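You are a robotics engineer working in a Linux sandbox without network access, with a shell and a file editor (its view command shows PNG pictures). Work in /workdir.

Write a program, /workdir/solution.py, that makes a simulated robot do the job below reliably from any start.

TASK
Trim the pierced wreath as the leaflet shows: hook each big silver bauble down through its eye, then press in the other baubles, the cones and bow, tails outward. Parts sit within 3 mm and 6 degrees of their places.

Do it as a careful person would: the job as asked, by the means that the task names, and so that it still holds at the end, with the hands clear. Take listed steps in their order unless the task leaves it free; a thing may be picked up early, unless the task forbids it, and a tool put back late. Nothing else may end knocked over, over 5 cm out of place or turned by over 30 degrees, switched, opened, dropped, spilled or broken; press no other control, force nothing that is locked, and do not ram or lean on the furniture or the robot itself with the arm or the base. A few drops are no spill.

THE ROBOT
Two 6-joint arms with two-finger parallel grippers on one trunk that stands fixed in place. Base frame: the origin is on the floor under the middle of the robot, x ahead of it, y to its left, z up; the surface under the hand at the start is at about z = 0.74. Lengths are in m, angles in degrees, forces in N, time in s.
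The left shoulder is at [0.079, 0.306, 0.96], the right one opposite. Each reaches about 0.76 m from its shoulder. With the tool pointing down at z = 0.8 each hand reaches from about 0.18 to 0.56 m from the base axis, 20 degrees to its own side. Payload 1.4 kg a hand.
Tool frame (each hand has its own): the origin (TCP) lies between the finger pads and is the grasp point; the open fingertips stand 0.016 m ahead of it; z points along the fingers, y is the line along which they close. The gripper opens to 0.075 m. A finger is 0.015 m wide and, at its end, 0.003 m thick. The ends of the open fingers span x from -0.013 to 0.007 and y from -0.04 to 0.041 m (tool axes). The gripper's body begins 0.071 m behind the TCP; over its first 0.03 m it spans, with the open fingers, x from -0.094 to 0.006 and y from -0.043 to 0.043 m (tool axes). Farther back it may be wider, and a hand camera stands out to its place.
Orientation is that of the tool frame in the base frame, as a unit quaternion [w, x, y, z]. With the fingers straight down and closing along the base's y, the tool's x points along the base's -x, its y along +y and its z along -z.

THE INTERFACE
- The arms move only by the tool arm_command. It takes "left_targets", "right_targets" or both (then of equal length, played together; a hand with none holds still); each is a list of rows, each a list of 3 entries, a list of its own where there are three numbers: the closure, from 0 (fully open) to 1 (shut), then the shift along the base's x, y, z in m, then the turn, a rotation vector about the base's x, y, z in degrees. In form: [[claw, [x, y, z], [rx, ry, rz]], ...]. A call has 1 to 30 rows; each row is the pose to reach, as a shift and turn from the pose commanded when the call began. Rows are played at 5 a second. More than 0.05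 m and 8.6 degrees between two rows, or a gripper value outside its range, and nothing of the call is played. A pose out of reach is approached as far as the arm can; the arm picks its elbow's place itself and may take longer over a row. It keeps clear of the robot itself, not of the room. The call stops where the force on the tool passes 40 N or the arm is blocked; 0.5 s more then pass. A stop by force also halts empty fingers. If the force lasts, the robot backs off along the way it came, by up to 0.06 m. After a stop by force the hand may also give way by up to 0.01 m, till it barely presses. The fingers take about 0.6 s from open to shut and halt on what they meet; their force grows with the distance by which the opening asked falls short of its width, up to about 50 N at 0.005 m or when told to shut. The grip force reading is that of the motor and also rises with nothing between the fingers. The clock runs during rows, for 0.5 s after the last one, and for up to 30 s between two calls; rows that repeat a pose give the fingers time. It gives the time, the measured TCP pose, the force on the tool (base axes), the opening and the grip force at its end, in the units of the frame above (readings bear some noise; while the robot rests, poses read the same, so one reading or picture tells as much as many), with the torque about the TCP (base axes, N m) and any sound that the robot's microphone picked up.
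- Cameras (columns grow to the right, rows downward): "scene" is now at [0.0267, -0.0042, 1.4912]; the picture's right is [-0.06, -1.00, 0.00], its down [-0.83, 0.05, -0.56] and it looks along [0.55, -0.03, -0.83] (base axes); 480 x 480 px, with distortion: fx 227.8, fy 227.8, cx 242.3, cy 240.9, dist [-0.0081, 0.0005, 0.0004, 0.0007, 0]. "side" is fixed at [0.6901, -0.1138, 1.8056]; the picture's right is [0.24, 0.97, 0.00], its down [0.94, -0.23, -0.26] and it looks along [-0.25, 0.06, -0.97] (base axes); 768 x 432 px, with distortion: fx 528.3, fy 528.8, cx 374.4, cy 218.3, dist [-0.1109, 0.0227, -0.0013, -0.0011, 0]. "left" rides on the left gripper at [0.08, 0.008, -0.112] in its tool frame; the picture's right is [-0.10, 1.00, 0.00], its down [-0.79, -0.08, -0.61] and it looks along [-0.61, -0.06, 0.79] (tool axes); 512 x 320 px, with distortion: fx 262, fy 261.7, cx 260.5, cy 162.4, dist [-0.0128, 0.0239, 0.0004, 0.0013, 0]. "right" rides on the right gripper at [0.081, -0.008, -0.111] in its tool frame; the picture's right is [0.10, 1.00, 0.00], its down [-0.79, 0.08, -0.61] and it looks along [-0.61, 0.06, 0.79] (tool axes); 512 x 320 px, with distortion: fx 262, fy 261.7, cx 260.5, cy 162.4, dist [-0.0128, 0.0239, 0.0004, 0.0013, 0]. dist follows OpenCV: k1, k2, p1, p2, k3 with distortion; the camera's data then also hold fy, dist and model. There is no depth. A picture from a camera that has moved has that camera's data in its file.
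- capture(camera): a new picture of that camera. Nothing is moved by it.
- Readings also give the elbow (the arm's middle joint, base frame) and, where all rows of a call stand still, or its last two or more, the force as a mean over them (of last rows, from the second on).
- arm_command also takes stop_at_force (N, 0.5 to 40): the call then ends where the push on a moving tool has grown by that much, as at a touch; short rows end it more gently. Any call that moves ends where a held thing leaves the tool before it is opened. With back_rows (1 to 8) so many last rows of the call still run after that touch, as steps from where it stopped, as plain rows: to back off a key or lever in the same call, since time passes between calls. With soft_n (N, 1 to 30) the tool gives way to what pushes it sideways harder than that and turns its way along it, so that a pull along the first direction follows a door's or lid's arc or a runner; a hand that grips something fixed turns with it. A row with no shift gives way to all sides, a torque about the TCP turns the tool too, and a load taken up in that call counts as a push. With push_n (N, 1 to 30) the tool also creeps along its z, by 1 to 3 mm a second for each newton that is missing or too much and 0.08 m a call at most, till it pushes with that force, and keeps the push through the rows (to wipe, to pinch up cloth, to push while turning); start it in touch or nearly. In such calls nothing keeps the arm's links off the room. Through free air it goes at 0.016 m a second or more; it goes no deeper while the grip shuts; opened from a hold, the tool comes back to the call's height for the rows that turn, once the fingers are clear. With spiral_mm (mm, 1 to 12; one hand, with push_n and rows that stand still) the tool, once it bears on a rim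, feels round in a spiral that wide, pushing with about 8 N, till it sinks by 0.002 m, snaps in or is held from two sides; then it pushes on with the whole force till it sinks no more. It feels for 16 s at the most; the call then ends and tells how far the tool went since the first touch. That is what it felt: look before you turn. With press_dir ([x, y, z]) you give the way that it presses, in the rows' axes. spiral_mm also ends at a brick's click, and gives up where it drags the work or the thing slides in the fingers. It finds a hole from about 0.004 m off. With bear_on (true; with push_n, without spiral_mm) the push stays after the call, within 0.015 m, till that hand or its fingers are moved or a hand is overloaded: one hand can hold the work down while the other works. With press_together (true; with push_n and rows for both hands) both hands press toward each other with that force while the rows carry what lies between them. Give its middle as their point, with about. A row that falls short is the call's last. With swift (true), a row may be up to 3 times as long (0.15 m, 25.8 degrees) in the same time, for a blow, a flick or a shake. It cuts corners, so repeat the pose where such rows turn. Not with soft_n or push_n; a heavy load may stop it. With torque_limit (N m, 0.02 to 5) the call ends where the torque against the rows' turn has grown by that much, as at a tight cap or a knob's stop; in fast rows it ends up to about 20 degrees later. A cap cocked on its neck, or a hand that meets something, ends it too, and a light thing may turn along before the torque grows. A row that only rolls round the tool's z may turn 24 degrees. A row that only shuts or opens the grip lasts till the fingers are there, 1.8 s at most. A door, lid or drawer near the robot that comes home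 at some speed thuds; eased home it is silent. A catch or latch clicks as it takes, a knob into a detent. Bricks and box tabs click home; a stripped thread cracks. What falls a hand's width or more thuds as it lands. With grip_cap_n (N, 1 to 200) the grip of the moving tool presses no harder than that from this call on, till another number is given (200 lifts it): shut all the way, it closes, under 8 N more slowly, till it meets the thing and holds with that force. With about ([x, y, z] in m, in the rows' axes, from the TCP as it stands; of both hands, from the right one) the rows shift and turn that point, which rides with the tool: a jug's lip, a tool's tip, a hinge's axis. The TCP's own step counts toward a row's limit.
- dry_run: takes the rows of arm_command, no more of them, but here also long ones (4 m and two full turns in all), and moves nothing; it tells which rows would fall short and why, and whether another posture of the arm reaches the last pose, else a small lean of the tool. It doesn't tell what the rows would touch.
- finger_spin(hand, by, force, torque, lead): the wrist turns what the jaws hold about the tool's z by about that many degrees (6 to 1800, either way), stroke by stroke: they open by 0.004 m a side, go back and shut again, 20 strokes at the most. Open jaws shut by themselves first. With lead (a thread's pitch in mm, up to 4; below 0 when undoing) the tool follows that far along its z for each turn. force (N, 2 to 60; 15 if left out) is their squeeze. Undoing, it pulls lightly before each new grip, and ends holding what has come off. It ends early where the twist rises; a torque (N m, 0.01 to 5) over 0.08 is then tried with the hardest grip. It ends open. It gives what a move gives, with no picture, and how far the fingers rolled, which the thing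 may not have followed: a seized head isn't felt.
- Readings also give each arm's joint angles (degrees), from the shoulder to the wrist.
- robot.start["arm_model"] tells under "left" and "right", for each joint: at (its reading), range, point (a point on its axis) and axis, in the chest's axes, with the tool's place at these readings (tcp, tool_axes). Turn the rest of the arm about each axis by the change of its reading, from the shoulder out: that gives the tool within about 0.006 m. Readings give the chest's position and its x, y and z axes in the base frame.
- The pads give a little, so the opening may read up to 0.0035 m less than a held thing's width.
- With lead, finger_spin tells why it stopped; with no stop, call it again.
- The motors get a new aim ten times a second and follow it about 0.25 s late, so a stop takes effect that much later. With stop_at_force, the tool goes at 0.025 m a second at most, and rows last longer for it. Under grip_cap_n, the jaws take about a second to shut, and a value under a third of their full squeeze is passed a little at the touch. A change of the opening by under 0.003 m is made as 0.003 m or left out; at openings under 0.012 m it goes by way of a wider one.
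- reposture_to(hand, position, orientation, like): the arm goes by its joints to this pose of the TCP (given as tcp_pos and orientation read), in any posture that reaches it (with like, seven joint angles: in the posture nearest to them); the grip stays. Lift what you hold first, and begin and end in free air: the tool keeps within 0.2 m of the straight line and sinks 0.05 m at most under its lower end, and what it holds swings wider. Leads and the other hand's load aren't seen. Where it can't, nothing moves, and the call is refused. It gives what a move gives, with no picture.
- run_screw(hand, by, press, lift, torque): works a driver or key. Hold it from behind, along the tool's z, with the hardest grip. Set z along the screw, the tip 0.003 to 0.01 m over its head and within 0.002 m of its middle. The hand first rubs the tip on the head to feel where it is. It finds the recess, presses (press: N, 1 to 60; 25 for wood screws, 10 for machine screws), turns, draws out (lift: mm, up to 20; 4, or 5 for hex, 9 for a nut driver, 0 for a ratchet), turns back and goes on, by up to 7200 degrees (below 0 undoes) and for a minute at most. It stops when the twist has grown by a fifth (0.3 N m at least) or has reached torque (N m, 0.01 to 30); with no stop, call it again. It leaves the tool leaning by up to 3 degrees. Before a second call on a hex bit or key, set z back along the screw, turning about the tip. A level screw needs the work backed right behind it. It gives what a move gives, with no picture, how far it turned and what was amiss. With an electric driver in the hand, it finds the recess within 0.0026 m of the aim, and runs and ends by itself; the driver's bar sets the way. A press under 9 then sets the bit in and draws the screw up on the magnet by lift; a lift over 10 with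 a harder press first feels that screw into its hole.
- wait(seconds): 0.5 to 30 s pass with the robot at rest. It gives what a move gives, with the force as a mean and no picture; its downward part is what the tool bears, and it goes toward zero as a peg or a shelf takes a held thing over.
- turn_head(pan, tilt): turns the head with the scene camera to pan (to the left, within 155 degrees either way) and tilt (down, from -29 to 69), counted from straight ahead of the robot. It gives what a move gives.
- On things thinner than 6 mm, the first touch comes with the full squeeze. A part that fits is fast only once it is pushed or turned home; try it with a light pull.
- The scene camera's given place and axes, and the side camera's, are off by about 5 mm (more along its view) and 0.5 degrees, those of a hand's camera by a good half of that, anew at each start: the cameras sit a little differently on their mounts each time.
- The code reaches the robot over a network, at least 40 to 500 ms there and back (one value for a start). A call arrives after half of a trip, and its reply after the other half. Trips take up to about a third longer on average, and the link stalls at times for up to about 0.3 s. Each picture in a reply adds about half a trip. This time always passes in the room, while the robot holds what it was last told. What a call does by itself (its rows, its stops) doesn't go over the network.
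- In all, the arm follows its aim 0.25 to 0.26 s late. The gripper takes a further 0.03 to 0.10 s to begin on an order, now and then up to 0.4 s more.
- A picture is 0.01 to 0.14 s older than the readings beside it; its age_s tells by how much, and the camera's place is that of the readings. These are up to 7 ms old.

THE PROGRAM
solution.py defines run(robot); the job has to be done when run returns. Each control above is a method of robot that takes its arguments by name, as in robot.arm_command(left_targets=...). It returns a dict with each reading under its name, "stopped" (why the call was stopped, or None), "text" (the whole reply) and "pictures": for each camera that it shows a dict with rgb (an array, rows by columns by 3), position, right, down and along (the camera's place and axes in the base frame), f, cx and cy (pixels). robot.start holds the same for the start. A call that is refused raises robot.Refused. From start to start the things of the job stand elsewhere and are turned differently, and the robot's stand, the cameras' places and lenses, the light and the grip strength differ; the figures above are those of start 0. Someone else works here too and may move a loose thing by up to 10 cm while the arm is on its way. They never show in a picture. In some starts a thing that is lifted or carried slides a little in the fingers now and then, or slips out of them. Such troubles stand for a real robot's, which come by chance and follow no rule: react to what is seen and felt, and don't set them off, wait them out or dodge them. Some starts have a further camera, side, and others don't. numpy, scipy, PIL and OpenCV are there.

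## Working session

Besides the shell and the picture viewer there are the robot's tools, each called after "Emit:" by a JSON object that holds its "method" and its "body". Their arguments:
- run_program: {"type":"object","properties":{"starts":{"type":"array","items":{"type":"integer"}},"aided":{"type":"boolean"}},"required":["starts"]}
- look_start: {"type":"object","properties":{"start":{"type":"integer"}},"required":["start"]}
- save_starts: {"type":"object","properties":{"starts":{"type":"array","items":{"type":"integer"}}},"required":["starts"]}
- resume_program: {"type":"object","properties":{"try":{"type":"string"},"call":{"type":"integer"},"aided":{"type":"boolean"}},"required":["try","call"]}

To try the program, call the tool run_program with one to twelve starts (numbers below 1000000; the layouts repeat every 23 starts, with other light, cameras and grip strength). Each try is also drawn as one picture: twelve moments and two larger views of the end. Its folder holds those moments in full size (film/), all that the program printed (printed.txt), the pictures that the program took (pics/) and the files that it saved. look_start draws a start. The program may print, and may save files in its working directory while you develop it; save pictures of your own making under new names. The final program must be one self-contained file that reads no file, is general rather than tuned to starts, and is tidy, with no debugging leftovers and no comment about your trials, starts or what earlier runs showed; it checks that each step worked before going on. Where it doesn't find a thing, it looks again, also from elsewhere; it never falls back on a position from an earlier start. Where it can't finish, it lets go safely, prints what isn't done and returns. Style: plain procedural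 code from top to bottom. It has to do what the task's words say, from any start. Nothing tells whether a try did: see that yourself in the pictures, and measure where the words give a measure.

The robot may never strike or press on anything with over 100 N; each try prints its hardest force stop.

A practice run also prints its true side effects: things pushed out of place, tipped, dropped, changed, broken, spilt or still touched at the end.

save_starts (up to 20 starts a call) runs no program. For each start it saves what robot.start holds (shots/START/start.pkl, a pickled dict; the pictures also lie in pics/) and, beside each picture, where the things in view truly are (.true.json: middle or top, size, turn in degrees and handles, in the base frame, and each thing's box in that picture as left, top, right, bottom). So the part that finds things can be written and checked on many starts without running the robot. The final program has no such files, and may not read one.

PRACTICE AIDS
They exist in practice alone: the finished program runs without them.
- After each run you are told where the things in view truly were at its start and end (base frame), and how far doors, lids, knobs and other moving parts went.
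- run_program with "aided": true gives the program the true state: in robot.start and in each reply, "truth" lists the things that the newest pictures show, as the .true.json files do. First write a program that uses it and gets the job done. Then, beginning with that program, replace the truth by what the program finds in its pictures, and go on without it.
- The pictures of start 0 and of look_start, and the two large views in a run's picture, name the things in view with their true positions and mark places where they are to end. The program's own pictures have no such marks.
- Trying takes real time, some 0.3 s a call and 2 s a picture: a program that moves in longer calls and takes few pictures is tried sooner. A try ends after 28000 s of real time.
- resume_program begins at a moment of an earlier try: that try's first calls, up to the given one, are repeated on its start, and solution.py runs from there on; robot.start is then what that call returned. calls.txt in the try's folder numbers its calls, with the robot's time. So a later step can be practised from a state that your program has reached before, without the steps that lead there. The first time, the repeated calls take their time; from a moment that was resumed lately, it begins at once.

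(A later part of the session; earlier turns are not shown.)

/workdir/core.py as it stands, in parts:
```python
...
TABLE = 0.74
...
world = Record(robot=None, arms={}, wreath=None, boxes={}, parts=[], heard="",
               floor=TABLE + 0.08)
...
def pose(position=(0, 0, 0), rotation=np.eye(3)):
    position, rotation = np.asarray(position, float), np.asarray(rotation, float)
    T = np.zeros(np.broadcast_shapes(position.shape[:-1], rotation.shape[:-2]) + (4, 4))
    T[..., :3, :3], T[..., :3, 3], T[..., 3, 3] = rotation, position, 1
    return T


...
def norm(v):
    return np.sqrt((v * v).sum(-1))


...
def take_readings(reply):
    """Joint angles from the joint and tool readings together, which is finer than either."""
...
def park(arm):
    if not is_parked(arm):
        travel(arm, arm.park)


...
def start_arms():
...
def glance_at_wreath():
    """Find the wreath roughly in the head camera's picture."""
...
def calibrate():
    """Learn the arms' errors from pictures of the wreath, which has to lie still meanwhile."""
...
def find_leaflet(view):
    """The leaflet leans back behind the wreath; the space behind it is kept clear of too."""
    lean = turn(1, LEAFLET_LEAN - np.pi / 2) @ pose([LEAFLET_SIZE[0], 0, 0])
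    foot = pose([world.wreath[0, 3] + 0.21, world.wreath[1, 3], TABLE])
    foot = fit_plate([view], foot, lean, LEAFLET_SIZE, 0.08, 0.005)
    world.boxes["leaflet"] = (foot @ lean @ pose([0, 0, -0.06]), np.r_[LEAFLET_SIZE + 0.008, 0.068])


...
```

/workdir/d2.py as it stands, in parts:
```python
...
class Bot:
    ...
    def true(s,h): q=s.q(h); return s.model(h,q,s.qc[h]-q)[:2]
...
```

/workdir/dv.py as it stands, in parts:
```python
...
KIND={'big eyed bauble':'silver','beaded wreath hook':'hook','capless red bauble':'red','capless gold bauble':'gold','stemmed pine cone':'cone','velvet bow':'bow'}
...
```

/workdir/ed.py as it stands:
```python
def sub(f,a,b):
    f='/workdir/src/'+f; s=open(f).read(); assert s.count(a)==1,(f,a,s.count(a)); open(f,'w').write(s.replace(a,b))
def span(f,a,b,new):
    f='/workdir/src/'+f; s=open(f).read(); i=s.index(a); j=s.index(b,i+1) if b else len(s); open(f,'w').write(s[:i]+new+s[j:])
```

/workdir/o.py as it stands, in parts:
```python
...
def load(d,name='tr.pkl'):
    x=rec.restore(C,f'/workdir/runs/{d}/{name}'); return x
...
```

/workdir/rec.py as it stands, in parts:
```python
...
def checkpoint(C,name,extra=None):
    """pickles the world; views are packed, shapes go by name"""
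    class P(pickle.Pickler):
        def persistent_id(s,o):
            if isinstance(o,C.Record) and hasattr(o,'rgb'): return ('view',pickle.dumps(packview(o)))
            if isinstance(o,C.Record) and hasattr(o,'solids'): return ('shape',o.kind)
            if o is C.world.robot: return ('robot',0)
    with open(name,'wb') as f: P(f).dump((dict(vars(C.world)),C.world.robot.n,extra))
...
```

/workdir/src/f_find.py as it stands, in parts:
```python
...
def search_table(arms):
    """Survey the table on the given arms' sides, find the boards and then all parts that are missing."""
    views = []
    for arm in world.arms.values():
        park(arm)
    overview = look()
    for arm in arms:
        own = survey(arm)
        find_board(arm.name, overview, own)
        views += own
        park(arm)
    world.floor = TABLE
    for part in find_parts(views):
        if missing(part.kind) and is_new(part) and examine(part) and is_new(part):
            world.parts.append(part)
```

```bash
cd /workdir && cat t9.py; python3 - <<'E'
import json,glob
for s in range(23):
    T={}
    for f in glob.glob(f'shots/{s}/pics/*.true.json'):
        d=json.load(open(f))
        for t in (d if isinstance(d,list) else d['things']): T[(t['name'],tuple(t['centre']))]=t
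    import collections
    print(s,len(T),dict(collections.Counter(k[0] for k in T)))
print(list(T.values())[:3])
E
```

```text
from t1 import *
out={}
for s in (1,2,5,7,9,10,12,20):
    D=load(f'runs/015_start{s}'); P=setup(D); L=[]
    for i,(p,t) in enumerate(zip(P,D['truth'])):
        if not p: continue
        V=[v for v,k in zip(D['close'],D['idx']) if k==i]+best_views(D['survey'][1:],np.array(t['centre']),2)
        old=p.shape; p.shape=SHAPES[p.kind]; f=search_part(p,V,np.array(t['centre'])); p.shape=old; T=f.pose
        if p.kind in('red','gold') and t['tilt']==0: T=pose(T[:3,3])
        tilt=np.arccos(T[2,2])/DEG
        if abs(tilt-t['tilt'])>8 and p.kind!='hook' or p.kind=='hook' and abs(T[2,1])<.98: print(s,p.kind,t['tilt'],tilt,T[2,1],f.met,f.expected)
        L.append((p.kind,T))
    out[s]=(L,world.wreath,world.boxes,{n:a.errors for n,a in world.arms.items()})
pickle.dump(out,open('v/layouts.pkl','wb'))
0 16 {'pierced wreath': 1, 'big eyed bauble': 3, 'beaded wreath hook': 3, 'capless red bauble': 3, 'capless gold bauble': 3, 'stemmed pine cone': 2, 'velvet bow': 1}
1 16 {'pierced wreath': 1, 'big eyed bauble': 3, 'beaded wreath hook': 3, 'capless red bauble': 3, 'capless gold bauble': 3, 'stemmed pine cone': 2, 'velvet bow': 1}
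2 16 {'pierced wreath': 1, 'big eyed bauble': 3, 'beaded wreath hook': 3, 'capless red bauble': 3, 'capless gold bauble': 3, 'stemmed pine cone': 2, 'velvet bow': 1}
3 16 {'pierced wreath': 1, 'big eyed bauble': 3, 'beaded wreath hook': 3, 'capless red bauble': 3, 'capless gold bauble': 3, 'stemmed pine cone': 2, 'velvet bow': 1}
4 16 {'pierced wreath': 1, 'big eyed bauble': 3, 'beaded wreath hook': 3, 'capless red bauble': 3, 'capless gold bauble': 3, 'stemmed pine cone': 2, 'velvet bow': 1}
5 16 {'pierced wreath': 1, 'big eyed bauble': 3, 'beaded wreath hook': 3, 'capless red bauble': 3, 'capless gold bauble': 3, 'stemmed pine cone': 2, 'velvet bow': 1}
6 16 {'pierced wreath': 1, 'big eyed bauble': 3, 'beaded wreath hook': 3, 'capless red bauble': 3, 'capless gold bauble': 3, 'stemmed pine cone': 2, 'velvet bow': 1}
7 16 {'pierced wreath': 1, 'big eyed bauble': 3, 'beaded wreath hook': 3, 'capless red bauble': 3, 'capless gold bauble': 3, 'stemmed pine cone': 2, 'velvet bow': 1}
8 16 {'pierced wreath': 1, 'big eyed bauble': 3, 'beaded wreath hook': 3, 'capless red bauble': 3, 'capless gold bauble': 3, 'stemmed pine cone': 2, 'velvet bow': 1}
9 16 {'pierced wreath': 1, 'big eyed bauble': 3, 'beaded wreath hook': 3, 'capless red bauble': 3, 'capless gold bauble': 3, 'stemmed pine cone': 2, 'velvet bow': 1}
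10 16 {'pierced wreath': 1, 'big eyed bauble': 3, 'beaded wreath hook': 3, 'capless red bauble': 3, 'capless gold bauble': 3, 'stemmed pine cone': 2, 'velvet bow': 1}
11 16 {'pierced wreath': 1, 'big eyed bauble': 3, 'beaded wreath hook': 3, 'capless red bauble': 3, 'capless gold bauble': 3, 'stemmed pine cone': 2, 'velvet bow': 1}
12 16 {'pierced wreath': 1, 'big eyed bauble': 3, 'beaded wreath hook': 3, 'capless red bauble': 3, 'capless gold bauble': 3, 'stemmed pine cone': 2, 'velvet bow': 1}
13 16 {'pierced wreath': 1, 'big eyed bauble': 3, 'beaded wreath hook': 3, 'capless red bauble': 3, 'capless gold bauble': 3, 'stemmed pine cone': 2, 'velvet bow': 1}
14 16 {'pierced wreath': 1, 'big eyed bauble': 3, 'beaded wreath hook': 3, 'capless red bauble': 3, 'capless gold bauble': 3, 'stemmed pine cone': 2, 'velvet bow': 1}
15 16 {'pierced wreath': 1, 'big eyed bauble': 3, 'beaded wreath hook': 3, 'capless red bauble': 3, 'capless gold bauble': 3, 'stemmed pine cone': 2, 'velvet bow': 1}
16 16 {'pierced wreath': 1, 'big eyed bauble': 3, 'beaded wreath hook': 3, 'capless red bauble': 3, 'capless gold bauble': 3, 'stemmed pine cone': 2, 'velvet bow': 1}
17 16 {'pierced wreath': 1, 'big eyed bauble': 3, 'beaded wreath hook': 3, 'capless red bauble': 3, 'capless gold bauble': 3, 'stemmed pine cone': 2, 'velvet bow': 1}
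18 16 {'pierced wreath': 1, 'big eyed bauble': 3, 'beaded wreath hook': 3, 'capless red bauble': 3, 'capless gold bauble': 3, 'stemmed pine cone': 2, 'velvet bow': 1}
19 16 {'pierced wreath': 1, 'big eyed bauble': 3, 'beaded wreath hook': 3, 'capless red bauble': 3, 'capless gold bauble': 3, 'stemmed pine cone': 2, 'velvet bow': 1}
20 16 {'pierced wreath': 1, 'big eyed bauble': 3, 'beaded wreath hook': 3, 'capless red bauble': 3, 'capless gold bauble': 3, 'stemmed pine cone': 2, 'velvet bow': 1}
21 16 {'pierced wreath': 1, 'big eyed bauble': 3, 'beaded wreath hook': 3, 'capless red bauble': 3, 'capless gold bauble': 3, 'stemmed pine cone': 2, 'velvet bow': 1}
22 16 {'pierced wreath': 1, 'big eyed bauble': 3, 'beaded wreath hook': 3, 'capless red bauble': 3, 'capless gold bauble': 3, 'stemmed pine cone': 2, 'velvet bow': 1}
[{'name': 'pierced wreath', 'centre': [0.456, 0.05, 0.756], 'size': [0.333, 0.332, 0.033], 'yaw': 96.0, 'tilt': 0, 'foot_top_z': [0.74, 0.773], 'box': [-4, 73, 142, 255]}, {'name': 'big eyed bauble', 'centre': [0.346, 0.36, 0.786], 'size': [0.057, 0.057, 0.076], 'yaw': -149.0, 'tilt': 114, 'foot_top_z': [0.745, 0.828], 'box': [190, 95, 247, 145]}, {'name': 'big eyed bauble', 'centre': [0.421, 0.36, 0.786], 'size': [0.057, 0.057, 0.076], 'yaw': -149.0, 'tilt': 114, 'foot_top_z': [0.745, 0.828], 'box': [201, 149, 250, 193]}]
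```

```bash
cd /workdir && cat > src/j_job.py <<'E'


# ---------------------------------------------------------------- the job

def set_up():
    """Calibrate the arms and find everything on the table."""
    start_arms()
    for attempts_left in range(3, -1, -1):
        try:
            for arm in world.arms.values():
                park(arm)
            find_leaflet(glance_at_wreath())
            calibrate()
            break
        except Trouble as trouble:
            print(trouble)
            if not attempts_left:
                raise
    search_table(world.arms.values())
E
python3 - <<'E'
from ed import *
sub('f_find.py',"    world.floor = TABLE\n","    world.floor = TABLE\n    world.surveyed = [overview] + views  #D\n")
E
cat >> dv.py <<'E'
def compare():
    """lists the parts against the truth of the newest scene picture"""
    T=world.robot.capture(camera='scene').get('truth') or []
    world.truth0=T; out=[]
    for t in T:
        k=KIND.get(t['name'])
        if k:
            d=[norm(p.pose[:3,3]-t['centre']) for p in world.parts if p.kind==k]
            if not d or min(d)>.022: out.append(('MISSED',k,t['centre']))
    print('parts',len(world.parts),'seen',len(T)-1,out)
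E
cat > solution.py <<'E'
import sys; sys.path.insert(0,'/workdir')
from dv import *
def run(robot):
    world.robot=rec.Rec(robot)
    try: set_up()
    except Trouble as t: print('TROUBLE',t)
    for a in world.arms.values(): park(a)
    compare()
    take_readings(world.robot.wait(seconds=.5))
    S=world.surveyed; del world.surveyed
    rec.checkpoint(C,'ck.pkl',S)
    print('\n'*40); print('calls',world.robot.n,world.robot.clock,len(world.parts))
E
python3 build.py
```

```text
(no output)
```

Emit:
{"method": "run_program", "body": {"starts": [0,1,2,3,4,5,6,7,8,9,11,12], "aided": true}}

```text
start 0: the program ran to its end; ended at 317 s after 143 calls; force stops 0; side effects: none; picture: runs/030_start0/film.png
truly, at the start (base frame, m): pierced wreath middle [0.517, -0.013, 0.756], turned -90.0 degrees; big eyed bauble middle [0.408, 0.32, 0.786], turned -151.0 degrees; big eyed bauble middle [0.483, 0.318, 0.786], turned -151.0 degrees; big eyed bauble middle [0.558, 0.316, 0.786], turned -151.0 degrees; beaded wreath hook middle [0.449, 0.187, 0.744], turned 105.0 degrees; capless red bauble middle [0.376, -0.241, 0.782], turned -93.0 degrees; capless gold bauble middle [0.372, -0.312, 0.782], turned -93.0 degrees; beaded wreath hook middle [0.655, 0.193, 0.744], turned -2.0 degrees; capless red bauble middle [0.438, -0.244, 0.782], turned -93.0 degrees; capless gold bauble middle [0.477, -0.416, 0.758], turned -30.0 degrees; beaded wreath hook middle [0.314, 0.227, 0.744], turned 78.0 degrees; capless red bauble middle [0.5, -0.247, 0.782], turned -93.0 degrees; capless gold bauble middle [0.587, -0.402, 0.758], turned 52.0 degrees; stemmed pine cone middle [0.375, -0.427, 0.753], turned -61.0 degrees; stemmed pine cone middle [0.663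, -0.216, 0.753], turned -175.0 degrees; velvet bow middle [0.603, -0.289, 0.77], turned -93.0 degrees
truly, at the end (base frame, m): pierced wreath middle [0.517, -0.013, 0.756], turned -90.0 degrees; big eyed bauble middle [0.408, 0.32, 0.786], turned -151.0 degrees; big eyed bauble middle [0.483, 0.318, 0.786], turned -151.0 degrees; big eyed bauble middle [0.558, 0.316, 0.786], turned -151.0 degrees; beaded wreath hook middle [0.449, 0.187, 0.744], turned 105.0 degrees; capless red bauble middle [0.376, -0.241, 0.782], turned -93.0 degrees; capless gold bauble middle [0.372, -0.312, 0.782], turned -93.0 degrees; beaded wreath hook middle [0.655, 0.193, 0.744], turned -2.0 degrees; capless red bauble middle [0.438, -0.244, 0.782], turned -93.0 degrees; capless gold bauble middle [0.477, -0.416, 0.758], turned -30.0 degrees; beaded wreath hook middle [0.314, 0.227, 0.744], turned 78.0 degrees; capless red bauble middle [0.5, -0.247, 0.782], turned -93.0 degrees; capless gold bauble middle [0.587, -0.402, 0.758], turned 52.0 degrees; stemmed pine cone middle [0.375, -0.427, 0.753], turned -61.0 degrees; stemmed pine cone middle [0.663, -0.216, 0.753], turned -175.0 degrees; velvet bow middle [0.603, -0.289, 0.77], turned -93.0 degrees
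  candidate red [ 500.33 -244.5   787.35] 1.31 3 True
  candidate red [ 377.03 -237.58  786.18] 1.28 2 True
  candidate red [ 437.86 -241.5   787.31] 1.25 1 True
  candidate red [ 621.17 -316.32  770.33] 0.62 0 True
  candidate red [ 623.07 -262.82  768.63] 0.59 0 True
  candidate red [ 599.26 -262.27  778.75] 0.46 0 True
  candidate red [729.36 134.3  779.89] 0.36 0 True
  candidate gold [ 473.5  -410.11  762.09] 1.30 3 True
  candidate gold [ 585.3  -402.43  760.61] 1.28 2 True
  candidate gold [ 371.94 -310.6   788.87] 1.21 1 True
  candidate gold [ 273.19 -361.12  775.55] 0.61 0 True
  candidate gold [ 269.29 -534.39  794.7 ] 0.48 0 True
  candidate gold [ 273.17 -435.46  796.39] 0.34 0 True
  candidate gold [ 278.26 -471.49  763.33] 0.31 0 True
  candidate bow [ 611.51 -286.51  778.46] 1.11 1 True
  candidate bow [725.2   -8.61 787.92] 0.32 0 True
  candidate bow [726.89 117.31 776.46] 0.25 0 True
  candidate bow [ 738.19 -143.77  766.05] 0.24 0 True
  candidate bow [686.15 594.13 773.76] 0.08 0 True
  candidate silver [410.54 317.95 789.76] 1.18 3 True
  candidate silver [560.89 313.92 790.2 ] 1.12 2 True
  candidate silver [485.92 316.31 789.52] 1.05 1 True
  candidate silver [709.88 172.77 765.95] 0.78 0 True
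  candidate silver [515.13 568.75 769.75] 0.69 0 True
  candidate silver [ 475.87 -516.51  776.35] 0.59 0 True
  candidate silver [805.18 212.46 793.39] 0.55 0 True
  candidate cone [ 371.   -427.53  754.21] 1.15 2 True
  candidate cone [ 663.24 -207.29  751.95] 0.94 1 True
  candidate cone [ 217.64 -144.63  786.6 ] 0.41 0 True
  candidate cone [ 276.   -302.31  768.89] 0.40 0 True
  candidate cone [ 302.31 -243.47  790.68] 0.28 0 True
  candidate cone [ 273.74 -218.55  744.07] 0.28 0 True
  candidate hook [653.09 182.61 744.65] 1.03 3 True
  candidate hook [328.15 229.13 745.79] 1.00 2 True
  candidate hook [650.52 183.92 749.48] 0.80 1 False
  candidate hook [653.33 182.35 743.85] 0.74 1 False
  candidate hook [328.16 229.2  747.02] 0.73 1 False
  candidate hook [462.46 196.66 750.13] 0.50 1 True
  candidate hook [423.21 203.52 796.48] 0.27 1 True
  examine hook [462.87 195.14 746.87] z [0.94 0.12 0.31] [44. 15.  9.] [91. 31. 12.] ('TRUE', [0.449, 0.187, 0.744], 105.0, 90)
  examine hook [462.54 196.34 744.26] z [0.97 0.25 0.01] [81. 32. 18.] [129.  45.  24.] ('TRUE', [0.449, 0.187, 0.744], 105.0, 90)
parts 15 seen 15 []









































calls 143 316.9 15

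start 1: the program ran to its end; ended at 315 s after 129 calls; force stops 0; side effects: none; picture: runs/030_start1/film.png
truly, at the start (base frame, m): pierced wreath middle [0.467, 0.087, 0.756], turned -90.0 degrees; big eyed bauble middle [0.365, 0.398, 0.786], turned -148.0 degrees; big eyed bauble middle [0.44, 0.399, 0.786], turned -148.0 degrees; big eyed bauble middle [0.515, 0.401, 0.786], turned -148.0 degrees; beaded wreath hook middle [0.263, 0.188, 0.744], turned 53.0 degrees; capless red bauble middle [0.392, -0.299, 0.759], turned 92.0 degrees; capless gold bauble middle [0.677, -0.237, 0.758], turned -15.0 degrees; beaded wreath hook middle [0.302, 0.304, 0.744], turned 29.0 degrees; capless red bauble middle [0.475, -0.116, 0.764], turned 87.0 degrees; capless gold bauble middle [0.392, -0.238, 0.782], turned -90.0 degrees; beaded wreath hook middle [0.617, 0.364, 0.744], turned 111.0 degrees; capless red bauble middle [0.285, -0.315, 0.758], turned 83.0 degrees; capless gold bauble middle [0.559, -0.315, 0.758], turned -61.0 degrees; stemmed pine cone middle [0.342, -0.127, 0.777], turned 101.0 degrees; stemmed pine cone middle [0.461, -0.31, 0.753], turned 90.0 degrees; velvet bow middle [0.56, -0.202, 0.77], turned -90.0 degrees
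truly, at the end (base frame, m): pierced wreath middle [0.467, 0.087, 0.756], turned -90.0 degrees; big eyed bauble middle [0.365, 0.398, 0.786], turned -148.0 degrees; big eyed bauble middle [0.44, 0.399, 0.786], turned -148.0 degrees; big eyed bauble middle [0.515, 0.401, 0.786], turned -148.0 degrees; beaded wreath hook middle [0.263, 0.188, 0.744], turned 53.0 degrees; capless red bauble middle [0.392, -0.299, 0.759], turned 92.0 degrees; capless gold bauble middle [0.677, -0.237, 0.758], turned -15.0 degrees; beaded wreath hook middle [0.302, 0.304, 0.744], turned 29.0 degrees; capless red bauble middle [0.475, -0.116, 0.764], turned 87.0 degrees; capless gold bauble middle [0.392, -0.238, 0.782], turned -90.0 degrees; beaded wreath hook middle [0.617, 0.364, 0.744], turned 111.0 degrees; capless red bauble middle [0.285, -0.315, 0.758], turned 83.0 degrees; capless gold bauble middle [0.559, -0.315, 0.758], turned -61.0 degrees; stemmed pine cone middle [0.342, -0.127, 0.777], turned 101.0 degrees; stemmed pine cone middle [0.461, -0.31, 0.753], turned 90.0 degrees; velvet bow middle [0.56, -0.202, 0.77], turned -90.0 degrees
no free way for the right arm
  candidate red [ 391.4  -305.46  760.38] 1.30 3 True
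  candidate red [ 283.58 -321.4   760.65] 1.20 2 True
  candidate red [ 476.15 -110.94  756.46] 1.08 1 True
  candidate red [ 474.81 -112.34  760.79] 0.93 0 False
  candidate red [ 573.34 -187.32  774.35] 0.52 0 True
  candidate red [ 574.21 -220.69  782.78] 0.45 0 True
  candidate red [696.81 121.07 798.64] 0.38 0 True
  candidate gold [ 392.03 -240.33  786.88] 1.16 3 True
  candidate gold [ 557.33 -314.28  760.47] 1.16 2 True
  candidate gold [ 673.44 -239.54  761.15] 1.13 1 True
  candidate gold [ 557.06 -314.01  760.37] 0.97 0 False
  candidate gold [ 673.69 -239.51  760.99] 0.93 0 False
  candidate gold [ 203.66 -224.24  770.05] 0.28 0 True
  candidate gold [411.97 -47.34 745.9 ] 0.20 0 True
  candidate bow [ 568.4  -205.54  778.2 ] 1.16 1 True
  candidate bow [ 567.52 -205.34  779.35] 0.93 0 False
  candidate bow [ 567.5  -205.35  779.27] 0.88 0 False
  candidate bow [707.6  273.98 773.05] 0.48 0 True
  candidate bow [694.14 123.92 775.71] 0.45 0 True
  candidate silver [444.9  392.5  789.56] 1.09 3 True
  candidate silver [520.57 392.61 791.8 ] 1.08 2 True
  candidate silver [371.03 391.35 790.05] 1.05 1 True
  candidate silver [684.42 171.14 767.31] 0.79 0 True
  candidate silver [682.63 300.93 765.96] 0.76 0 True
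  candidate silver [425.72 324.38 766.64] 0.71 0 True
  candidate silver [482.25 647.19 767.49] 0.70 0 True
  candidate cone [ 342.53 -127.74  782.35] 1.28 2 True
  candidate cone [ 465.28 -312.61  752.72] 1.16 1 True
  candidate cone [177.31 367.81 754.87] 0.43 0 True
  candidate cone [229.8  406.94 791.3 ] 0.34 0 True
  candidate cone [252.16 422.28 746.65] 0.34 0 True
  candidate cone [207.9  424.29 748.5 ] 0.33 0 True
  candidate hook [632.72 368.58 744.83] 1.01 3 True
  candidate hook [275.96 178.34 742.59] 0.98 2 True
  candidate hook [312.35 291.8  747.52] 0.88 1 True
  candidate hook [631.94 368.64 748.93] 0.84 0 False
  candidate hook [632.67 368.59 744.99] 0.78 0 False
  candidate hook [314.52 291.71 752.81] 0.77 0 False
  candidate hook [309.59 134.68 812.6 ] 0.48 0 True
parts 15 seen 15 []









































calls 129 315.4 15

start 2: the program ran to its end; ended at 308 s after 145 calls; force stops 0; side effects: none; picture: runs/030_start2/film.png
truly, at the start (base frame, m): pierced wreath middle [0.417, -0.063, 0.756], turned -90.0 degrees; big eyed bauble middle [0.329, 0.244, 0.786], turned -149.0 degrees; big eyed bauble middle [0.404, 0.245, 0.786], turned -149.0 degrees; big eyed bauble middle [0.479, 0.245, 0.786], turned -149.0 degrees; beaded wreath hook middle [0.215, 0.219, 0.744], turned 114.0 degrees; capless red bauble middle [0.389, -0.444, 0.758], turned 159.0 degrees; capless gold bauble middle [0.589, -0.364, 0.758], turned -10.0 degrees; beaded wreath hook middle [0.233, 0.128, 0.744], turned -101.0 degrees; capless red bauble middle [0.235, -0.436, 0.758], turned -31.0 degrees; capless gold bauble middle [0.212, -0.322, 0.758], turned -157.0 degrees; beaded wreath hook middle [0.221, 0.0, 0.744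], turned 33.0 degrees; capless red bauble middle [0.404, -0.316, 0.782], turned -90.0 degrees; capless gold bauble middle [0.305, -0.448, 0.758], turned 69.0 degrees; stemmed pine cone middle [0.482, -0.267, 0.753], turned 85.0 degrees; stemmed pine cone middle [0.604, -0.301, 0.753], turned 13.0 degrees; velvet bow middle [0.535, -0.5, 0.754], turned 10.0 degrees
truly, at the end (base frame, m): pierced wreath middle [0.417, -0.063, 0.756], turned -90.0 degrees; big eyed bauble middle [0.329, 0.244, 0.786], turned -149.0 degrees; big eyed bauble middle [0.404, 0.245, 0.786], turned -149.0 degrees; big eyed bauble middle [0.479, 0.245, 0.786], turned -149.0 degrees; beaded wreath hook middle [0.215, 0.219, 0.744], turned 114.0 degrees; capless red bauble middle [0.389, -0.444, 0.758], turned 159.0 degrees; capless gold bauble middle [0.589, -0.364, 0.758], turned -10.0 degrees; beaded wreath hook middle [0.233, 0.128, 0.744], turned -101.0 degrees; capless red bauble middle [0.235, -0.436, 0.758], turned -31.0 degrees; capless gold bauble middle [0.212, -0.322, 0.758], turned -157.0 degrees; beaded wreath hook middle [0.221, 0.0, 0.744], turned 33.0 degrees; capless red bauble middle [0.404, -0.316, 0.782], turned -90.0 degrees; capless gold bauble middle [0.305, -0.448, 0.758], turned 69.0 degrees; stemmed pine cone middle [0.482, -0.267, 0.753], turned 85.0 degrees; stemmed pine cone middle [0.604, -0.301, 0.753], turned 13.0 degrees; velvet bow middle [0.535, -0.5, 0.754], turned 10.0 degrees
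  candidate red [ 403.38 -318.78  786.77] 1.31 3 True
  candidate red [ 229.32 -435.94  760.22] 1.25 2 True
  candidate red [ 391.59 -448.13  761.03] 1.23 1 True
  candidate red [ 229.29 -435.63  760.04] 0.98 0 False
  candidate red [630.83 106.86 787.64] 0.58 0 True
  candidate red [ 554.11 -494.81  759.66] 0.56 0 True
  candidate red [ 519.45 -502.36  761.77] 0.53 0 True
  candidate gold [ 302.38 -454.57  760.59] 1.15 3 True
  candidate gold [ 211.6  -320.15  759.26] 1.14 2 True
  candidate gold [ 584.71 -366.57  759.69] 1.14 1 True
  candidate gold [ 584.68 -366.61  759.79] 0.91 0 False
  candidate gold [ 517.21 -180.13  751.59] 0.41 0 True
  candidate gold [ 248.89 -315.61  817.34] 0.39 0 True
  candidate gold [393.46  92.3  766.35] 0.26 0 True
  candidate bow [ 533.72 -501.06  764.73] 1.15 1 True
  candidate bow [644.97  98.17 770.55] 0.33 0 True
  candidate bow [ 616.35 -190.76  773.76] 0.22 0 True
  candidate bow [631.75 -29.07 792.79] 0.08 0 True
  candidate silver [332.33 235.94 788.53] 1.22 3 True
  candidate silver [407.74 236.92 789.92] 1.16 2 True
  candidate silver [483.25 236.88 789.06] 1.13 1 True
  candidate silver [620.76 141.38 770.58] 0.82 0 True
  candidate silver [430.9  483.69 773.05] 0.65 0 True
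  candidate silver [355.76  86.36 776.03] 0.56 0 True
  candidate silver [344.56 501.07 788.55] 0.54 0 True
  candidate cone [ 486.9  -269.82  750.76] 1.08 2 True
  candidate cone [ 604.63 -308.12  751.74] 1.06 1 True
  candidate cone [ 604.18 -307.65  752.58] 0.76 0 False
  candidate cone [153.19 267.09 770.83] 0.57 0 True
  candidate cone [152.25 266.95 767.93] 0.50 0 True
  candidate cone [  97.42 -477.04  749.7 ] 0.33 0 True
  candidate hook [215.3  131.03 741.53] 1.09 3 True
  candidate hook [229.11 -13.69 742.62] 1.03 2 True
  candidate hook [228.48 224.95 741.68] 0.98 1 True
  candidate hook [247.68 256.62 786.02] 0.77 0 True
  candidate hook [217.16 130.57 745.63] 0.68 0 False
  candidate hook [236.35 158.77 784.39] 0.65 0 True
  candidate hook [253.61 203.31 819.58] 0.50 0 True
parts 15 seen 15 []









































calls 145 308.4 15

start 3: the program ran to its end; ended at 368 s after 145 calls; force stops 0; side effects: none; picture: runs/030_start3/film.png
truly, at the start (base frame, m): pierced wreath middle [0.53, 0.004, 0.756], turned -2.0 degrees; big eyed bauble middle [0.396, 0.31, 0.786], turned -149.0 degrees; big eyed bauble middle [0.471, 0.31, 0.786], turned -149.0 degrees; big eyed bauble middle [0.546, 0.31, 0.786], turned -149.0 degrees; beaded wreath hook middle [0.338, 0.222, 0.744], turned 32.0 degrees; capless red bauble middle [0.38, -0.266, 0.782], turned -90.0 degrees; capless gold bauble middle [0.38, -0.338, 0.782], turned -90.0 degrees; beaded wreath hook middle [0.322, 0.115, 0.744], turned -25.0 degrees; capless red bauble middle [0.503, -0.469, 0.758], turned 110.0 degrees; capless gold bauble middle [0.624, -0.488, 0.758], turned 84.0 degrees; beaded wreath hook middle [0.652, 0.234, 0.744], turned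 62.0 degrees; capless red bauble middle [0.445, -0.166, 0.758], turned 35.0 degrees; capless gold bauble middle [0.733, -0.242, 0.763], turned 66.0 degrees; stemmed pine cone middle [0.346, -0.205, 0.753], turned -76.0 degrees; stemmed pine cone middle [0.723, -0.284, 0.753], turned 93.0 degrees; velvet bow middle [0.374, -0.447, 0.754], turned -24.0 degrees
truly, at the end (base frame, m): pierced wreath middle [0.53, 0.004, 0.756], turned -2.0 degrees; big eyed bauble middle [0.396, 0.31, 0.786], turned -149.0 degrees; big eyed bauble middle [0.471, 0.31, 0.786], turned -149.0 degrees; big eyed bauble middle [0.546, 0.31, 0.786], turned -149.0 degrees; beaded wreath hook middle [0.338, 0.222, 0.744], turned 32.0 degrees; capless red bauble middle [0.38, -0.266, 0.782], turned -90.0 degrees; capless gold bauble middle [0.38, -0.338, 0.782], turned -90.0 degrees; beaded wreath hook middle [0.322, 0.115, 0.744], turned -25.0 degrees; capless red bauble middle [0.503, -0.469, 0.758], turned 110.0 degrees; capless gold bauble middle [0.624, -0.488, 0.758], turned 84.0 degrees; beaded wreath hook middle [0.652, 0.234, 0.744], turned 62.0 degrees; capless red bauble middle [0.445, -0.166, 0.758], turned 35.0 degrees; capless gold bauble middle [0.733, -0.242, 0.763], turned 66.0 degrees; stemmed pine cone middle [0.346, -0.205, 0.753], turned -76.0 degrees; stemmed pine cone middle [0.723, -0.284, 0.753], turned 93.0 degrees; velvet bow middle [0.374, -0.447, 0.754], turned -24.0 degrees
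  candidate red [ 502.53 -466.84  763.05] 1.31 3 True
  candidate red [ 448.17 -171.53  760.89] 1.26 2 True
  candidate red [ 380.86 -266.94  787.31] 1.17 1 True
  candidate red [ 359.52 -439.01  761.31] 0.53 0 True
  candidate red [ 360.84 -444.15  772.34] 0.51 0 True
  candidate red [761.52   8.17 791.69] 0.48 0 True
  candidate red [744.57 154.32 776.62] 0.38 0 True
  candidate gold [ 381.11 -339.28  785.99] 1.24 3 True
  candidate gold [ 620.89 -488.2   764.26] 1.22 2 True
  candidate gold [ 739.6  -243.75  755.14] 1.03 1 True
  candidate gold [ 708.75 -266.08  796.87] 0.65 0 True
  candidate gold [218.58 255.1  830.79] 0.38 0 True
  candidate gold [653.46 -75.24 769.06] 0.20 0 True
  candidate gold [ 510.19 -143.74  743.75] 0.16 0 True
  candidate bow [ 377.43 -445.9   768.  ] 0.88 1 True
  candidate bow [ 376.79 -445.2   764.34] 0.88 1 True
  candidate bow [760.8  -10.69 767.86] 0.38 1 True
  candidate bow [759.51 122.71 770.62] 0.37 1 True
  candidate bow [ 744.75 -153.36  774.67] 0.24 1 True
  candidate silver [399.93 303.69 791.79] 1.15 3 True
  candidate silver [551.15 303.6  791.19] 1.06 2 True
  candidate silver [474.33 303.67 791.35] 1.06 1 True
  candidate silver [532.42 562.58 766.16] 0.76 0 True
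  candidate silver [ 467.56 -527.5   767.25] 0.76 0 True
  candidate silver [ 427.99 -526.22  769.51] 0.67 0 True
  candidate silver [533.13 430.53 770.  ] 0.51 0 True
  candidate cone [ 342.6  -206.88  750.85] 1.19 2 True
  candidate cone [ 726.83 -286.93  758.77] 0.93 1 True
  candidate cone [ 714.22 -294.07  777.61] 0.71 0 True
  candidate cone [206.07 373.17 784.88] 0.45 0 True
  candidate cone [249.14 377.96 772.26] 0.41 0 True
  candidate cone [222.04 267.18 790.82] 0.30 0 True
  candidate hook [316.32 102.05 745.31] 1.10 3 True
  candidate hook [346.59 209.54 746.2 ] 1.03 2 True
  candidate hook [666.57 228.55 744.39] 0.81 1 True
  candidate hook [663.65 229.16 750.54] 0.78 1 True
  candidate hook [290.41 124.4  785.46] 0.75 1 True
  candidate hook [349.16 111.67 803.  ] 0.46 1 True
  candidate hook [328.03 153.27 812.33] 0.44 1 True
  examine bow [ 376.14 -445.55  766.59] z [-0.17 -0.39  0.91] [ 9.  0. 95. 62. 54. 95. 58. 58.] [ 19.   0. 115.  64.  55. 118.  58.  61.] ('TRUE', [0.374, -0.447, 0.754], -24.0, 26)
  examine hook [668.19 230.68 743.58] z [ 0.88 -0.47 -0.02] [61. 28. 14.] [94. 32. 18.] ('TRUE', [0.652, 0.234, 0.744], 62.0, 90)
parts 15 seen 15 []









































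calls 145 367.6 15

start 4: the program ran to its end; ended at 312 s after 131 calls; force stops 0; side effects: none; picture: runs/030_start4/film.png
truly, at the start (base frame, m): pierced wreath middle [0.417, 0.037, 0.756], turned -90.0 degrees; big eyed bauble middle [0.303, 0.377, 0.786], turned -151.0 degrees; big eyed bauble middle [0.378, 0.374, 0.786], turned -151.0 degrees; big eyed bauble middle [0.453, 0.372, 0.786], turned -151.0 degrees; beaded wreath hook middle [0.212, 0.228, 0.744], turned 61.0 degrees; capless red bauble middle [0.28, -0.217, 0.782], turned -90.0 degrees; capless gold bauble middle [0.28, -0.289, 0.782], turned -90.0 degrees; beaded wreath hook middle [0.229, 0.351, 0.744], turned 22.0 degrees; capless red bauble middle [0.301, -0.363, 0.758], turned -34.0 degrees; capless gold bauble middle [0.418, -0.367, 0.758], turned -162.0 degrees; beaded wreath hook middle [0.342, 0.244, 0.744], turned 90.0 degrees; capless red bauble middle [0.404, -0.217, 0.782], turned -90.0 degrees; capless gold bauble middle [0.404, -0.289, 0.782], turned -90.0 degrees; stemmed pine cone middle [0.487, -0.16, 0.753], turned 96.0 degrees; stemmed pine cone middle [0.643, -0.206, 0.753], turned -169.0 degrees; velvet bow middle [0.614, -0.336, 0.754], turned -70.0 degrees
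truly, at the end (base frame, m): pierced wreath middle [0.417, 0.037, 0.756], turned -90.0 degrees; big eyed bauble middle [0.303, 0.377, 0.786], turned -151.0 degrees; big eyed bauble middle [0.378, 0.374, 0.786], turned -151.0 degrees; big eyed bauble middle [0.453, 0.372, 0.786], turned -151.0 degrees; beaded wreath hook middle [0.212, 0.228, 0.744], turned 61.0 degrees; capless red bauble middle [0.28, -0.217, 0.782], turned -90.0 degrees; capless gold bauble middle [0.28, -0.289, 0.782], turned -90.0 degrees; beaded wreath hook middle [0.229, 0.351, 0.744], turned 22.0 degrees; capless red bauble middle [0.301, -0.363, 0.758], turned -34.0 degrees; capless gold bauble middle [0.418, -0.367, 0.758], turned -162.0 degrees; beaded wreath hook middle [0.342, 0.244, 0.744], turned 90.0 degrees; capless red bauble middle [0.404, -0.217, 0.782], turned -90.0 degrees; capless gold bauble middle [0.404, -0.289, 0.782], turned -90.0 degrees; stemmed pine cone middle [0.487, -0.16, 0.753], turned 96.0 degrees; stemmed pine cone middle [0.643, -0.206, 0.753], turned -169.0 degrees; velvet bow middle [0.614, -0.336, 0.754], turned -70.0 degrees
  candidate red [ 300.18 -358.73  762.08] 1.32 3 True
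  candidate red [ 405.74 -213.12  787.93] 1.26 2 True
  candidate red [ 281.27 -215.01  783.58] 1.17 1 True
  candidate red [ 638.09 -341.61  761.51] 0.56 0 True
  candidate red [ 616.31 -314.28  772.81] 0.54 0 True
  candidate red [ 606.89 -349.    794.23] 0.40 0 True
  candidate red [629.12 236.59 779.75] 0.11 0 True
  candidate gold [ 424.85 -363.06  762.81] 1.28 3 True
  candidate gold [ 406.67 -284.47  786.2 ] 1.27 2 True
  candidate gold [ 282.47 -286.67  788.59] 1.13 1 True
  candidate gold [ 201.19 -460.99  824.36] 0.41 0 True
  candidate gold [515.42 -73.07 758.37] 0.24 0 True
  candidate gold [456.83 570.63 787.51] 0.24 0 True
  candidate gold [360.15 -94.8  747.75] 0.21 0 True
  candidate bow [ 618.21 -329.92  766.08] 1.15 1 True
  candidate bow [627.71 -78.92 776.  ] 0.28 0 True
  candidate bow [636.65 216.94 778.37] 0.20 0 True
  candidate bow [645.12  72.32 775.34] 0.19 0 True
  candidate bow [755.01 516.69 758.67] 0.11 0 True
  candidate silver [304.27 373.04 789.57] 1.18 3 True
  candidate silver [454.98 369.13 790.4 ] 1.09 2 True
  candidate silver [379.41 371.1  789.19] 1.07 1 True
  candidate silver [ 365.25 -468.69  766.94] 0.72 0 True
  candidate silver [416.32 596.01 790.42] 0.72 0 True
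  candidate silver [628.95 308.31 766.45] 0.72 0 True
  candidate silver [ 365.24 -468.72  766.87] 0.68 0 True
  candidate cone [ 493.12 -156.22  752.32] 1.10 2 True
  candidate cone [ 642.64 -195.86  753.43] 1.10 1 True
  candidate cone [ 587.32 -551.78  761.02] 0.63 0 True
  candidate cone [ 495.61 -163.42  769.6 ] 0.51 0 True
  candidate cone [ 728.06 -430.04  791.42] 0.42 0 True
  candidate cone [160.89  57.35 773.6 ] 0.32 0 True
  candidate hook [231.58 339.93 744.73] 1.04 3 True
  candidate hook [356.7  247.43 744.99] 0.91 2 True
  candidate hook [223.1  224.39 745.05] 0.91 1 True
  candidate hook [235.72 227.28 766.38] 0.78 0 True
  candidate hook [344.38 225.56 791.95] 0.65 0 True
  candidate hook [257.98 353.27 804.08] 0.59 0 True
  candidate hook [259.79 352.96 794.97] 0.47 0 True
parts 15 seen 15 []









































calls 131 312.0 15

start 5: the program ran to its end; ended at 318 s after 135 calls; force stops 0; side effects: none; picture: runs/030_start5/film.png
truly, at the start (base frame, m): pierced wreath middle [0.467, -0.063, 0.756], turned -90.0 degrees; big eyed bauble middle [0.346, 0.26, 0.786], turned -149.0 degrees; big eyed bauble middle [0.421, 0.26, 0.786], turned -149.0 degrees; big eyed bauble middle [0.496, 0.26, 0.786], turned -149.0 degrees; beaded wreath hook middle [0.269, 0.231, 0.744], turned 88.0 degrees; capless red bauble middle [0.37, -0.219, 0.762], turned 112.0 degrees; capless gold bauble middle [0.274, -0.365, 0.758], turned 92.0 degrees; beaded wreath hook middle [0.485, 0.132, 0.744], turned 9.0 degrees; capless red bauble middle [0.392, -0.317, 0.782], turned -90.0 degrees; capless gold bauble middle [0.392, -0.389, 0.782], turned -90.0 degrees; beaded wreath hook middle [0.371, 0.338, 0.744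], turned 117.0 degrees; capless red bauble middle [0.611, -0.264, 0.758], turned 174.0 degrees; capless gold bauble middle [0.353, -0.46, 0.758], turned -151.0 degrees; stemmed pine cone middle [0.525, -0.495, 0.753], turned -53.0 degrees; stemmed pine cone middle [0.659, -0.412, 0.753], turned 0.0 degrees; velvet bow middle [0.56, -0.353, 0.77], turned -90.0 degrees
truly, at the end (base frame, m): pierced wreath middle [0.467, -0.063, 0.756], turned -90.0 degrees; big eyed bauble middle [0.346, 0.26, 0.786], turned -149.0 degrees; big eyed bauble middle [0.421, 0.26, 0.786], turned -149.0 degrees; big eyed bauble middle [0.496, 0.26, 0.786], turned -149.0 degrees; beaded wreath hook middle [0.269, 0.231, 0.744], turned 88.0 degrees; capless red bauble middle [0.37, -0.219, 0.762], turned 112.0 degrees; capless gold bauble middle [0.274, -0.365, 0.758], turned 92.0 degrees; beaded wreath hook middle [0.485, 0.132, 0.744], turned 9.0 degrees; capless red bauble middle [0.392, -0.317, 0.782], turned -90.0 degrees; capless gold bauble middle [0.392, -0.389, 0.782], turned -90.0 degrees; beaded wreath hook middle [0.371, 0.338, 0.744], turned 117.0 degrees; capless red bauble middle [0.611, -0.264, 0.758], turned 174.0 degrees; capless gold bauble middle [0.353, -0.46, 0.758], turned -151.0 degrees; stemmed pine cone middle [0.525, -0.495, 0.753], turned -53.0 degrees; stemmed pine cone middle [0.659, -0.412, 0.753], turned 0.0 degrees; velvet bow middle [0.56, -0.353, 0.77], turned -90.0 degrees
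  candidate red [ 390.13 -319.32  788.03] 1.30 3 True
  candidate red [ 612.87 -267.94  760.  ] 1.25 2 True
  candidate red [ 365.17 -224.56  758.29] 1.24 1 True
  candidate red [ 612.73 -268.14  760.48] 1.06 0 False
  candidate red [ 573.05 -373.37  777.75] 0.54 0 True
  candidate red [ 571.47 -336.54  771.74] 0.52 0 True
  candidate red [ 573.61 -363.83  803.  ] 0.36 0 True
  candidate gold [ 389.66 -391.82  787.92] 1.21 3 True
  candidate gold [ 354.5  -460.93  760.34] 1.19 2 True
  candidate gold [ 271.91 -372.53  758.13] 1.13 1 True
  candidate gold [ 217.48 -234.62  828.06] 0.38 0 True
  candidate gold [ 571.26 -170.85  741.43] 0.37 0 True
  candidate gold [ 227.29 -344.73  796.15] 0.25 0 True
  candidate gold [ 397.5  -202.52  753.13] 0.13 0 True
  candidate bow [ 564.55 -355.84  779.34] 1.18 1 True
  candidate bow [705.    61.75 769.38] 0.57 0 True
  candidate bow [699.5  -74.15 780.29] 0.28 0 True
  candidate bow [547.98 418.06 769.3 ] 0.16 0 True
  candidate bow [798.02 472.03 786.31] 0.10 0 True
  candidate silver [349.46 251.22 790.02] 1.24 3 True
  candidate silver [424.55 251.47 790.09] 1.22 2 True
  candidate silver [499.76 250.65 789.41] 1.15 1 True
  candidate silver [ 431.63 -572.5   766.38] 0.73 0 True
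  candidate silver [488.45 379.87 769.01] 0.66 0 True
  candidate silver [464.55 484.08 796.5 ] 0.66 0 True
  candidate silver [567.34 387.74 790.23] 0.63 0 True
  candidate cone [ 518.16 -501.97  753.66] 1.14 2 True
  candidate cone [ 656.56 -421.03  751.78] 1.10 1 True
  candidate cone [ 518.62 -501.75  753.45] 1.05 0 False
  candidate cone [ 652.95 -418.76  759.19] 0.91 0 False
  candidate cone [ 180.83 -598.55  768.89] 0.40 0 True
  candidate cone [403.63 344.84 746.37] 0.31 0 True
  candidate hook [284.22 230.26 745.7 ] 1.17 3 True
  candidate hook [385.11 344.07 745.92] 0.90 2 True
  candidate hook [487.43 115.26 745.75] 0.89 1 True
  candidate hook [287.03 233.45 755.01] 0.77 0 False
  candidate hook [485.74 137.35 765.14] 0.59 0 True
  candidate hook [470.25 121.43 789.51] 0.55 0 True
  candidate hook [294.24 207.71 777.28] 0.31 0 True
parts 15 seen 15 []









































calls 135 318.3 15

start 6: the program ran to its end; ended at 482 s after 188 calls; force stops 0; side effects: none; picture: runs/030_start6/film.png
truly, at the start (base frame, m): pierced wreath middle [0.5, 0.079, 0.756], turned -91.0 degrees; big eyed bauble middle [0.376, 0.426, 0.786], turned -150.0 degrees; big eyed bauble middle [0.451, 0.425, 0.786], turned -150.0 degrees; big eyed bauble middle [0.526, 0.425, 0.786], turned -150.0 degrees; beaded wreath hook middle [0.482, 0.29, 0.744], turned 57.0 degrees; capless red bauble middle [0.321, -0.199, 0.758], turned 100.0 degrees; capless gold bauble middle [0.389, -0.328, 0.758], turned 160.0 degrees; beaded wreath hook middle [0.77, 0.396, 0.744], turned -135.0 degrees; capless red bauble middle [0.442, -0.167, 0.782], turned -90.0 degrees; capless gold bauble middle [0.442, -0.239, 0.782], turned -90.0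 degrees; beaded wreath hook middle [0.35, 0.288, 0.744], turned 124.0 degrees; capless red bauble middle [0.449, -0.321, 0.758], turned -179.0 degrees; capless gold bauble middle [0.504, -0.239, 0.782], turned -90.0 degrees; stemmed pine cone middle [0.571, -0.327, 0.753], turned 108.0 degrees; stemmed pine cone middle [0.548, -0.103, 0.753], turned 0.0 degrees; velvet bow middle [0.725, -0.179, 0.754], turned -27.0 degrees
truly, at the end (base frame, m): pierced wreath middle [0.5, 0.079, 0.756], turned -91.0 degrees; big eyed bauble middle [0.376, 0.426, 0.786], turned -150.0 degrees; big eyed bauble middle [0.451, 0.425, 0.786], turned -150.0 degrees; big eyed bauble middle [0.526, 0.425, 0.786], turned -150.0 degrees; beaded wreath hook middle [0.482, 0.29, 0.744], turned 57.0 degrees; capless red bauble middle [0.321, -0.199, 0.758], turned 100.0 degrees; capless gold bauble middle [0.389, -0.328, 0.758], turned 160.0 degrees; beaded wreath hook middle [0.77, 0.396, 0.744], turned -135.0 degrees; capless red bauble middle [0.442, -0.167, 0.782], turned -90.0 degrees; capless gold bauble middle [0.442, -0.239, 0.782], turned -90.0 degrees; beaded wreath hook middle [0.35, 0.288, 0.744], turned 124.0 degrees; capless red bauble middle [0.449, -0.321, 0.758], turned -179.0 degrees; capless gold bauble middle [0.504, -0.239, 0.782], turned -90.0 degrees; stemmed pine cone middle [0.571, -0.327, 0.753], turned 108.0 degrees; stemmed pine cone middle [0.548, -0.103, 0.753], turned 0.0 degrees; velvet bow middle [0.725, -0.179, 0.754], turned -27.0 degrees
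 [809.61 362.46 784.69] 0.69 1 True
  candidate silver [424.68 222.33 768.25] 0.65 1 True
  candidate silver [ 485.58 -418.98  767.35] 0.60 1 True
  candidate cone [ 575.39 -323.34  755.26] 1.05 2 True
  candidate cone [ 572.88 -322.33  762.21] 0.82 1 False
  candidate cone [549.69 -94.14 754.53] 0.75 1 True
  candidate cone [146.87 476.97 774.32] 0.49 1 True
  candidate cone [251.24 232.64 763.23] 0.46 1 True
  candidate cone [240.17 211.79 786.22] 0.38 1 True
  candidate hook [765.23 410.4  736.3 ] 1.11 3 True
  candidate hook [494.41 287.13 743.55] 0.98 2 True
  candidate hook [759.16 411.48 745.18] 0.83 1 False
  candidate hook [476.8  308.58 789.23] 0.53 1 True
  candidate hook [738.88 401.22 771.83] 0.50 1 True
  candidate hook [504.09 327.41 806.08] 0.46 1 True
  candidate hook [718.99 427.95 805.49] 0.40 1 True
  examine silver [455.17 422.74 789.54] z [ 0.01 -0.01  1.  ] [118.  20.  42.] [131.  23.  43.] ('TRUE', [0.451, 0.425, 0.786], -150.0, 114)
  examine cone [551.43 -97.44 762.1 ] z [ 0.09 -0.83  0.56] [54.  0.] [154.   0.] ('TRUE', [0.548, -0.103, 0.753], 0.0, 84)
  examine cone [549.37 -95.78 753.79] z [-0.    0.99  0.1 ] [100.  32.] [190.  52.] ('TRUE', [0.548, -0.103, 0.753], 0.0, 84)
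  examine cone [548.81 -96.29 752.68] z [0.01 1.   0.09] [125.  36.] [249.  63.] ('TRUE', [0.548, -0.103, 0.753], 0.0, 84)
  examine cone [548.31 -95.96 753.31] z [0.01 1.   0.08] [155.  63.] [244.  83.] ('TRUE', [0.548, -0.103, 0.753], 0.0, 84)
  examine hook [483.48 284.01 758.51] z [ 0.48 -0.65  0.59] [22. 26.  6.] [73. 36.  9.] ('TRUE', [0.482, 0.29, 0.744], 57.0, 90)
  examine hook [483.89 284.34 758.12] z [ 0.32 -0.6   0.73] [22. 42.  9.] [94. 54.  9.] ('TRUE', [0.482, 0.29, 0.744], 57.0, 90)
  examine hook [758.97 411.64 742.39] z [-0.71  0.7   0.05] [64. 31. 10.] [75. 31. 15.] ('TRUE', [0.77, 0.396, 0.744], -135.0, 90)
  examine hook [486.36 302.5  788.89] z [0.01 0.22 0.98] [14. 21. 18.] [85. 34. 18.] ('TRUE', [0.482, 0.29, 0.744], 57.0, 90)
  examine hook [484.8  303.24 788.68] z [-0.24  0.3   0.92] [ 8. 36. 13.] [120.  36.  18.] ('TRUE', [0.482, 0.29, 0.744], 57.0, 90)
  examine hook [729.28 420.01 784.04] z [-0.53  0.22  0.82] [ 8. 17. 11.] [76. 22. 18.] ('TRUE', [0.77, 0.396, 0.744], -135.0, 90)
  examine hook [737.   438.72 777.97] z [-0.28  0.51  0.81] [10. 34.  0.] [116.  53.   0.] ('TRUE', [0.77, 0.396, 0.744], -135.0, 90)
parts 14 seen 15 [('MISSED', 'hook', [0.35, 0.288, 0.744])]









































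calls 188 481.3 14

start 7: the program ran to its end; ended at 372 s after 161 calls; force stops 0; side effects: none; picture: runs/030_start7/film.png
truly, at the start (base frame, m): pierced wreath middle [0.467, -0.063, 0.756], turned -90.0 degrees; big eyed bauble middle [0.348, 0.285, 0.786], turned -151.0 degrees; big eyed bauble middle [0.423, 0.283, 0.786], turned -151.0 degrees; big eyed bauble middle [0.498, 0.281, 0.786], turned -151.0 degrees; beaded wreath hook middle [0.278, 0.158, 0.744], turned -163.0 degrees; capless red bauble middle [0.275, -0.333, 0.758], turned -96.0 degrees; capless gold bauble middle [0.33, -0.389, 0.782], turned -90.0 degrees; beaded wreath hook middle [0.266, -0.022, 0.744], turned -179.0 degrees; capless red bauble middle [0.368, -0.215, 0.764], turned 77.0 degrees; capless gold bauble middle [0.476, -0.476, 0.758], turned -5.0 degrees; beaded wreath hook middle [0.59, 0.168, 0.744], turned 81.0 degrees; capless red bauble middle [0.592, -0.461, 0.758], turned -45.0 degrees; capless gold bauble middle [0.272, -0.458, 0.758], turned 166.0 degrees; stemmed pine cone middle [0.375, -0.486, 0.753], turned 125.0 degrees; stemmed pine cone middle [0.657, -0.372, 0.753], turned 60.0 degrees; velvet bow middle [0.56, -0.353, 0.77], turned -90.0 degrees
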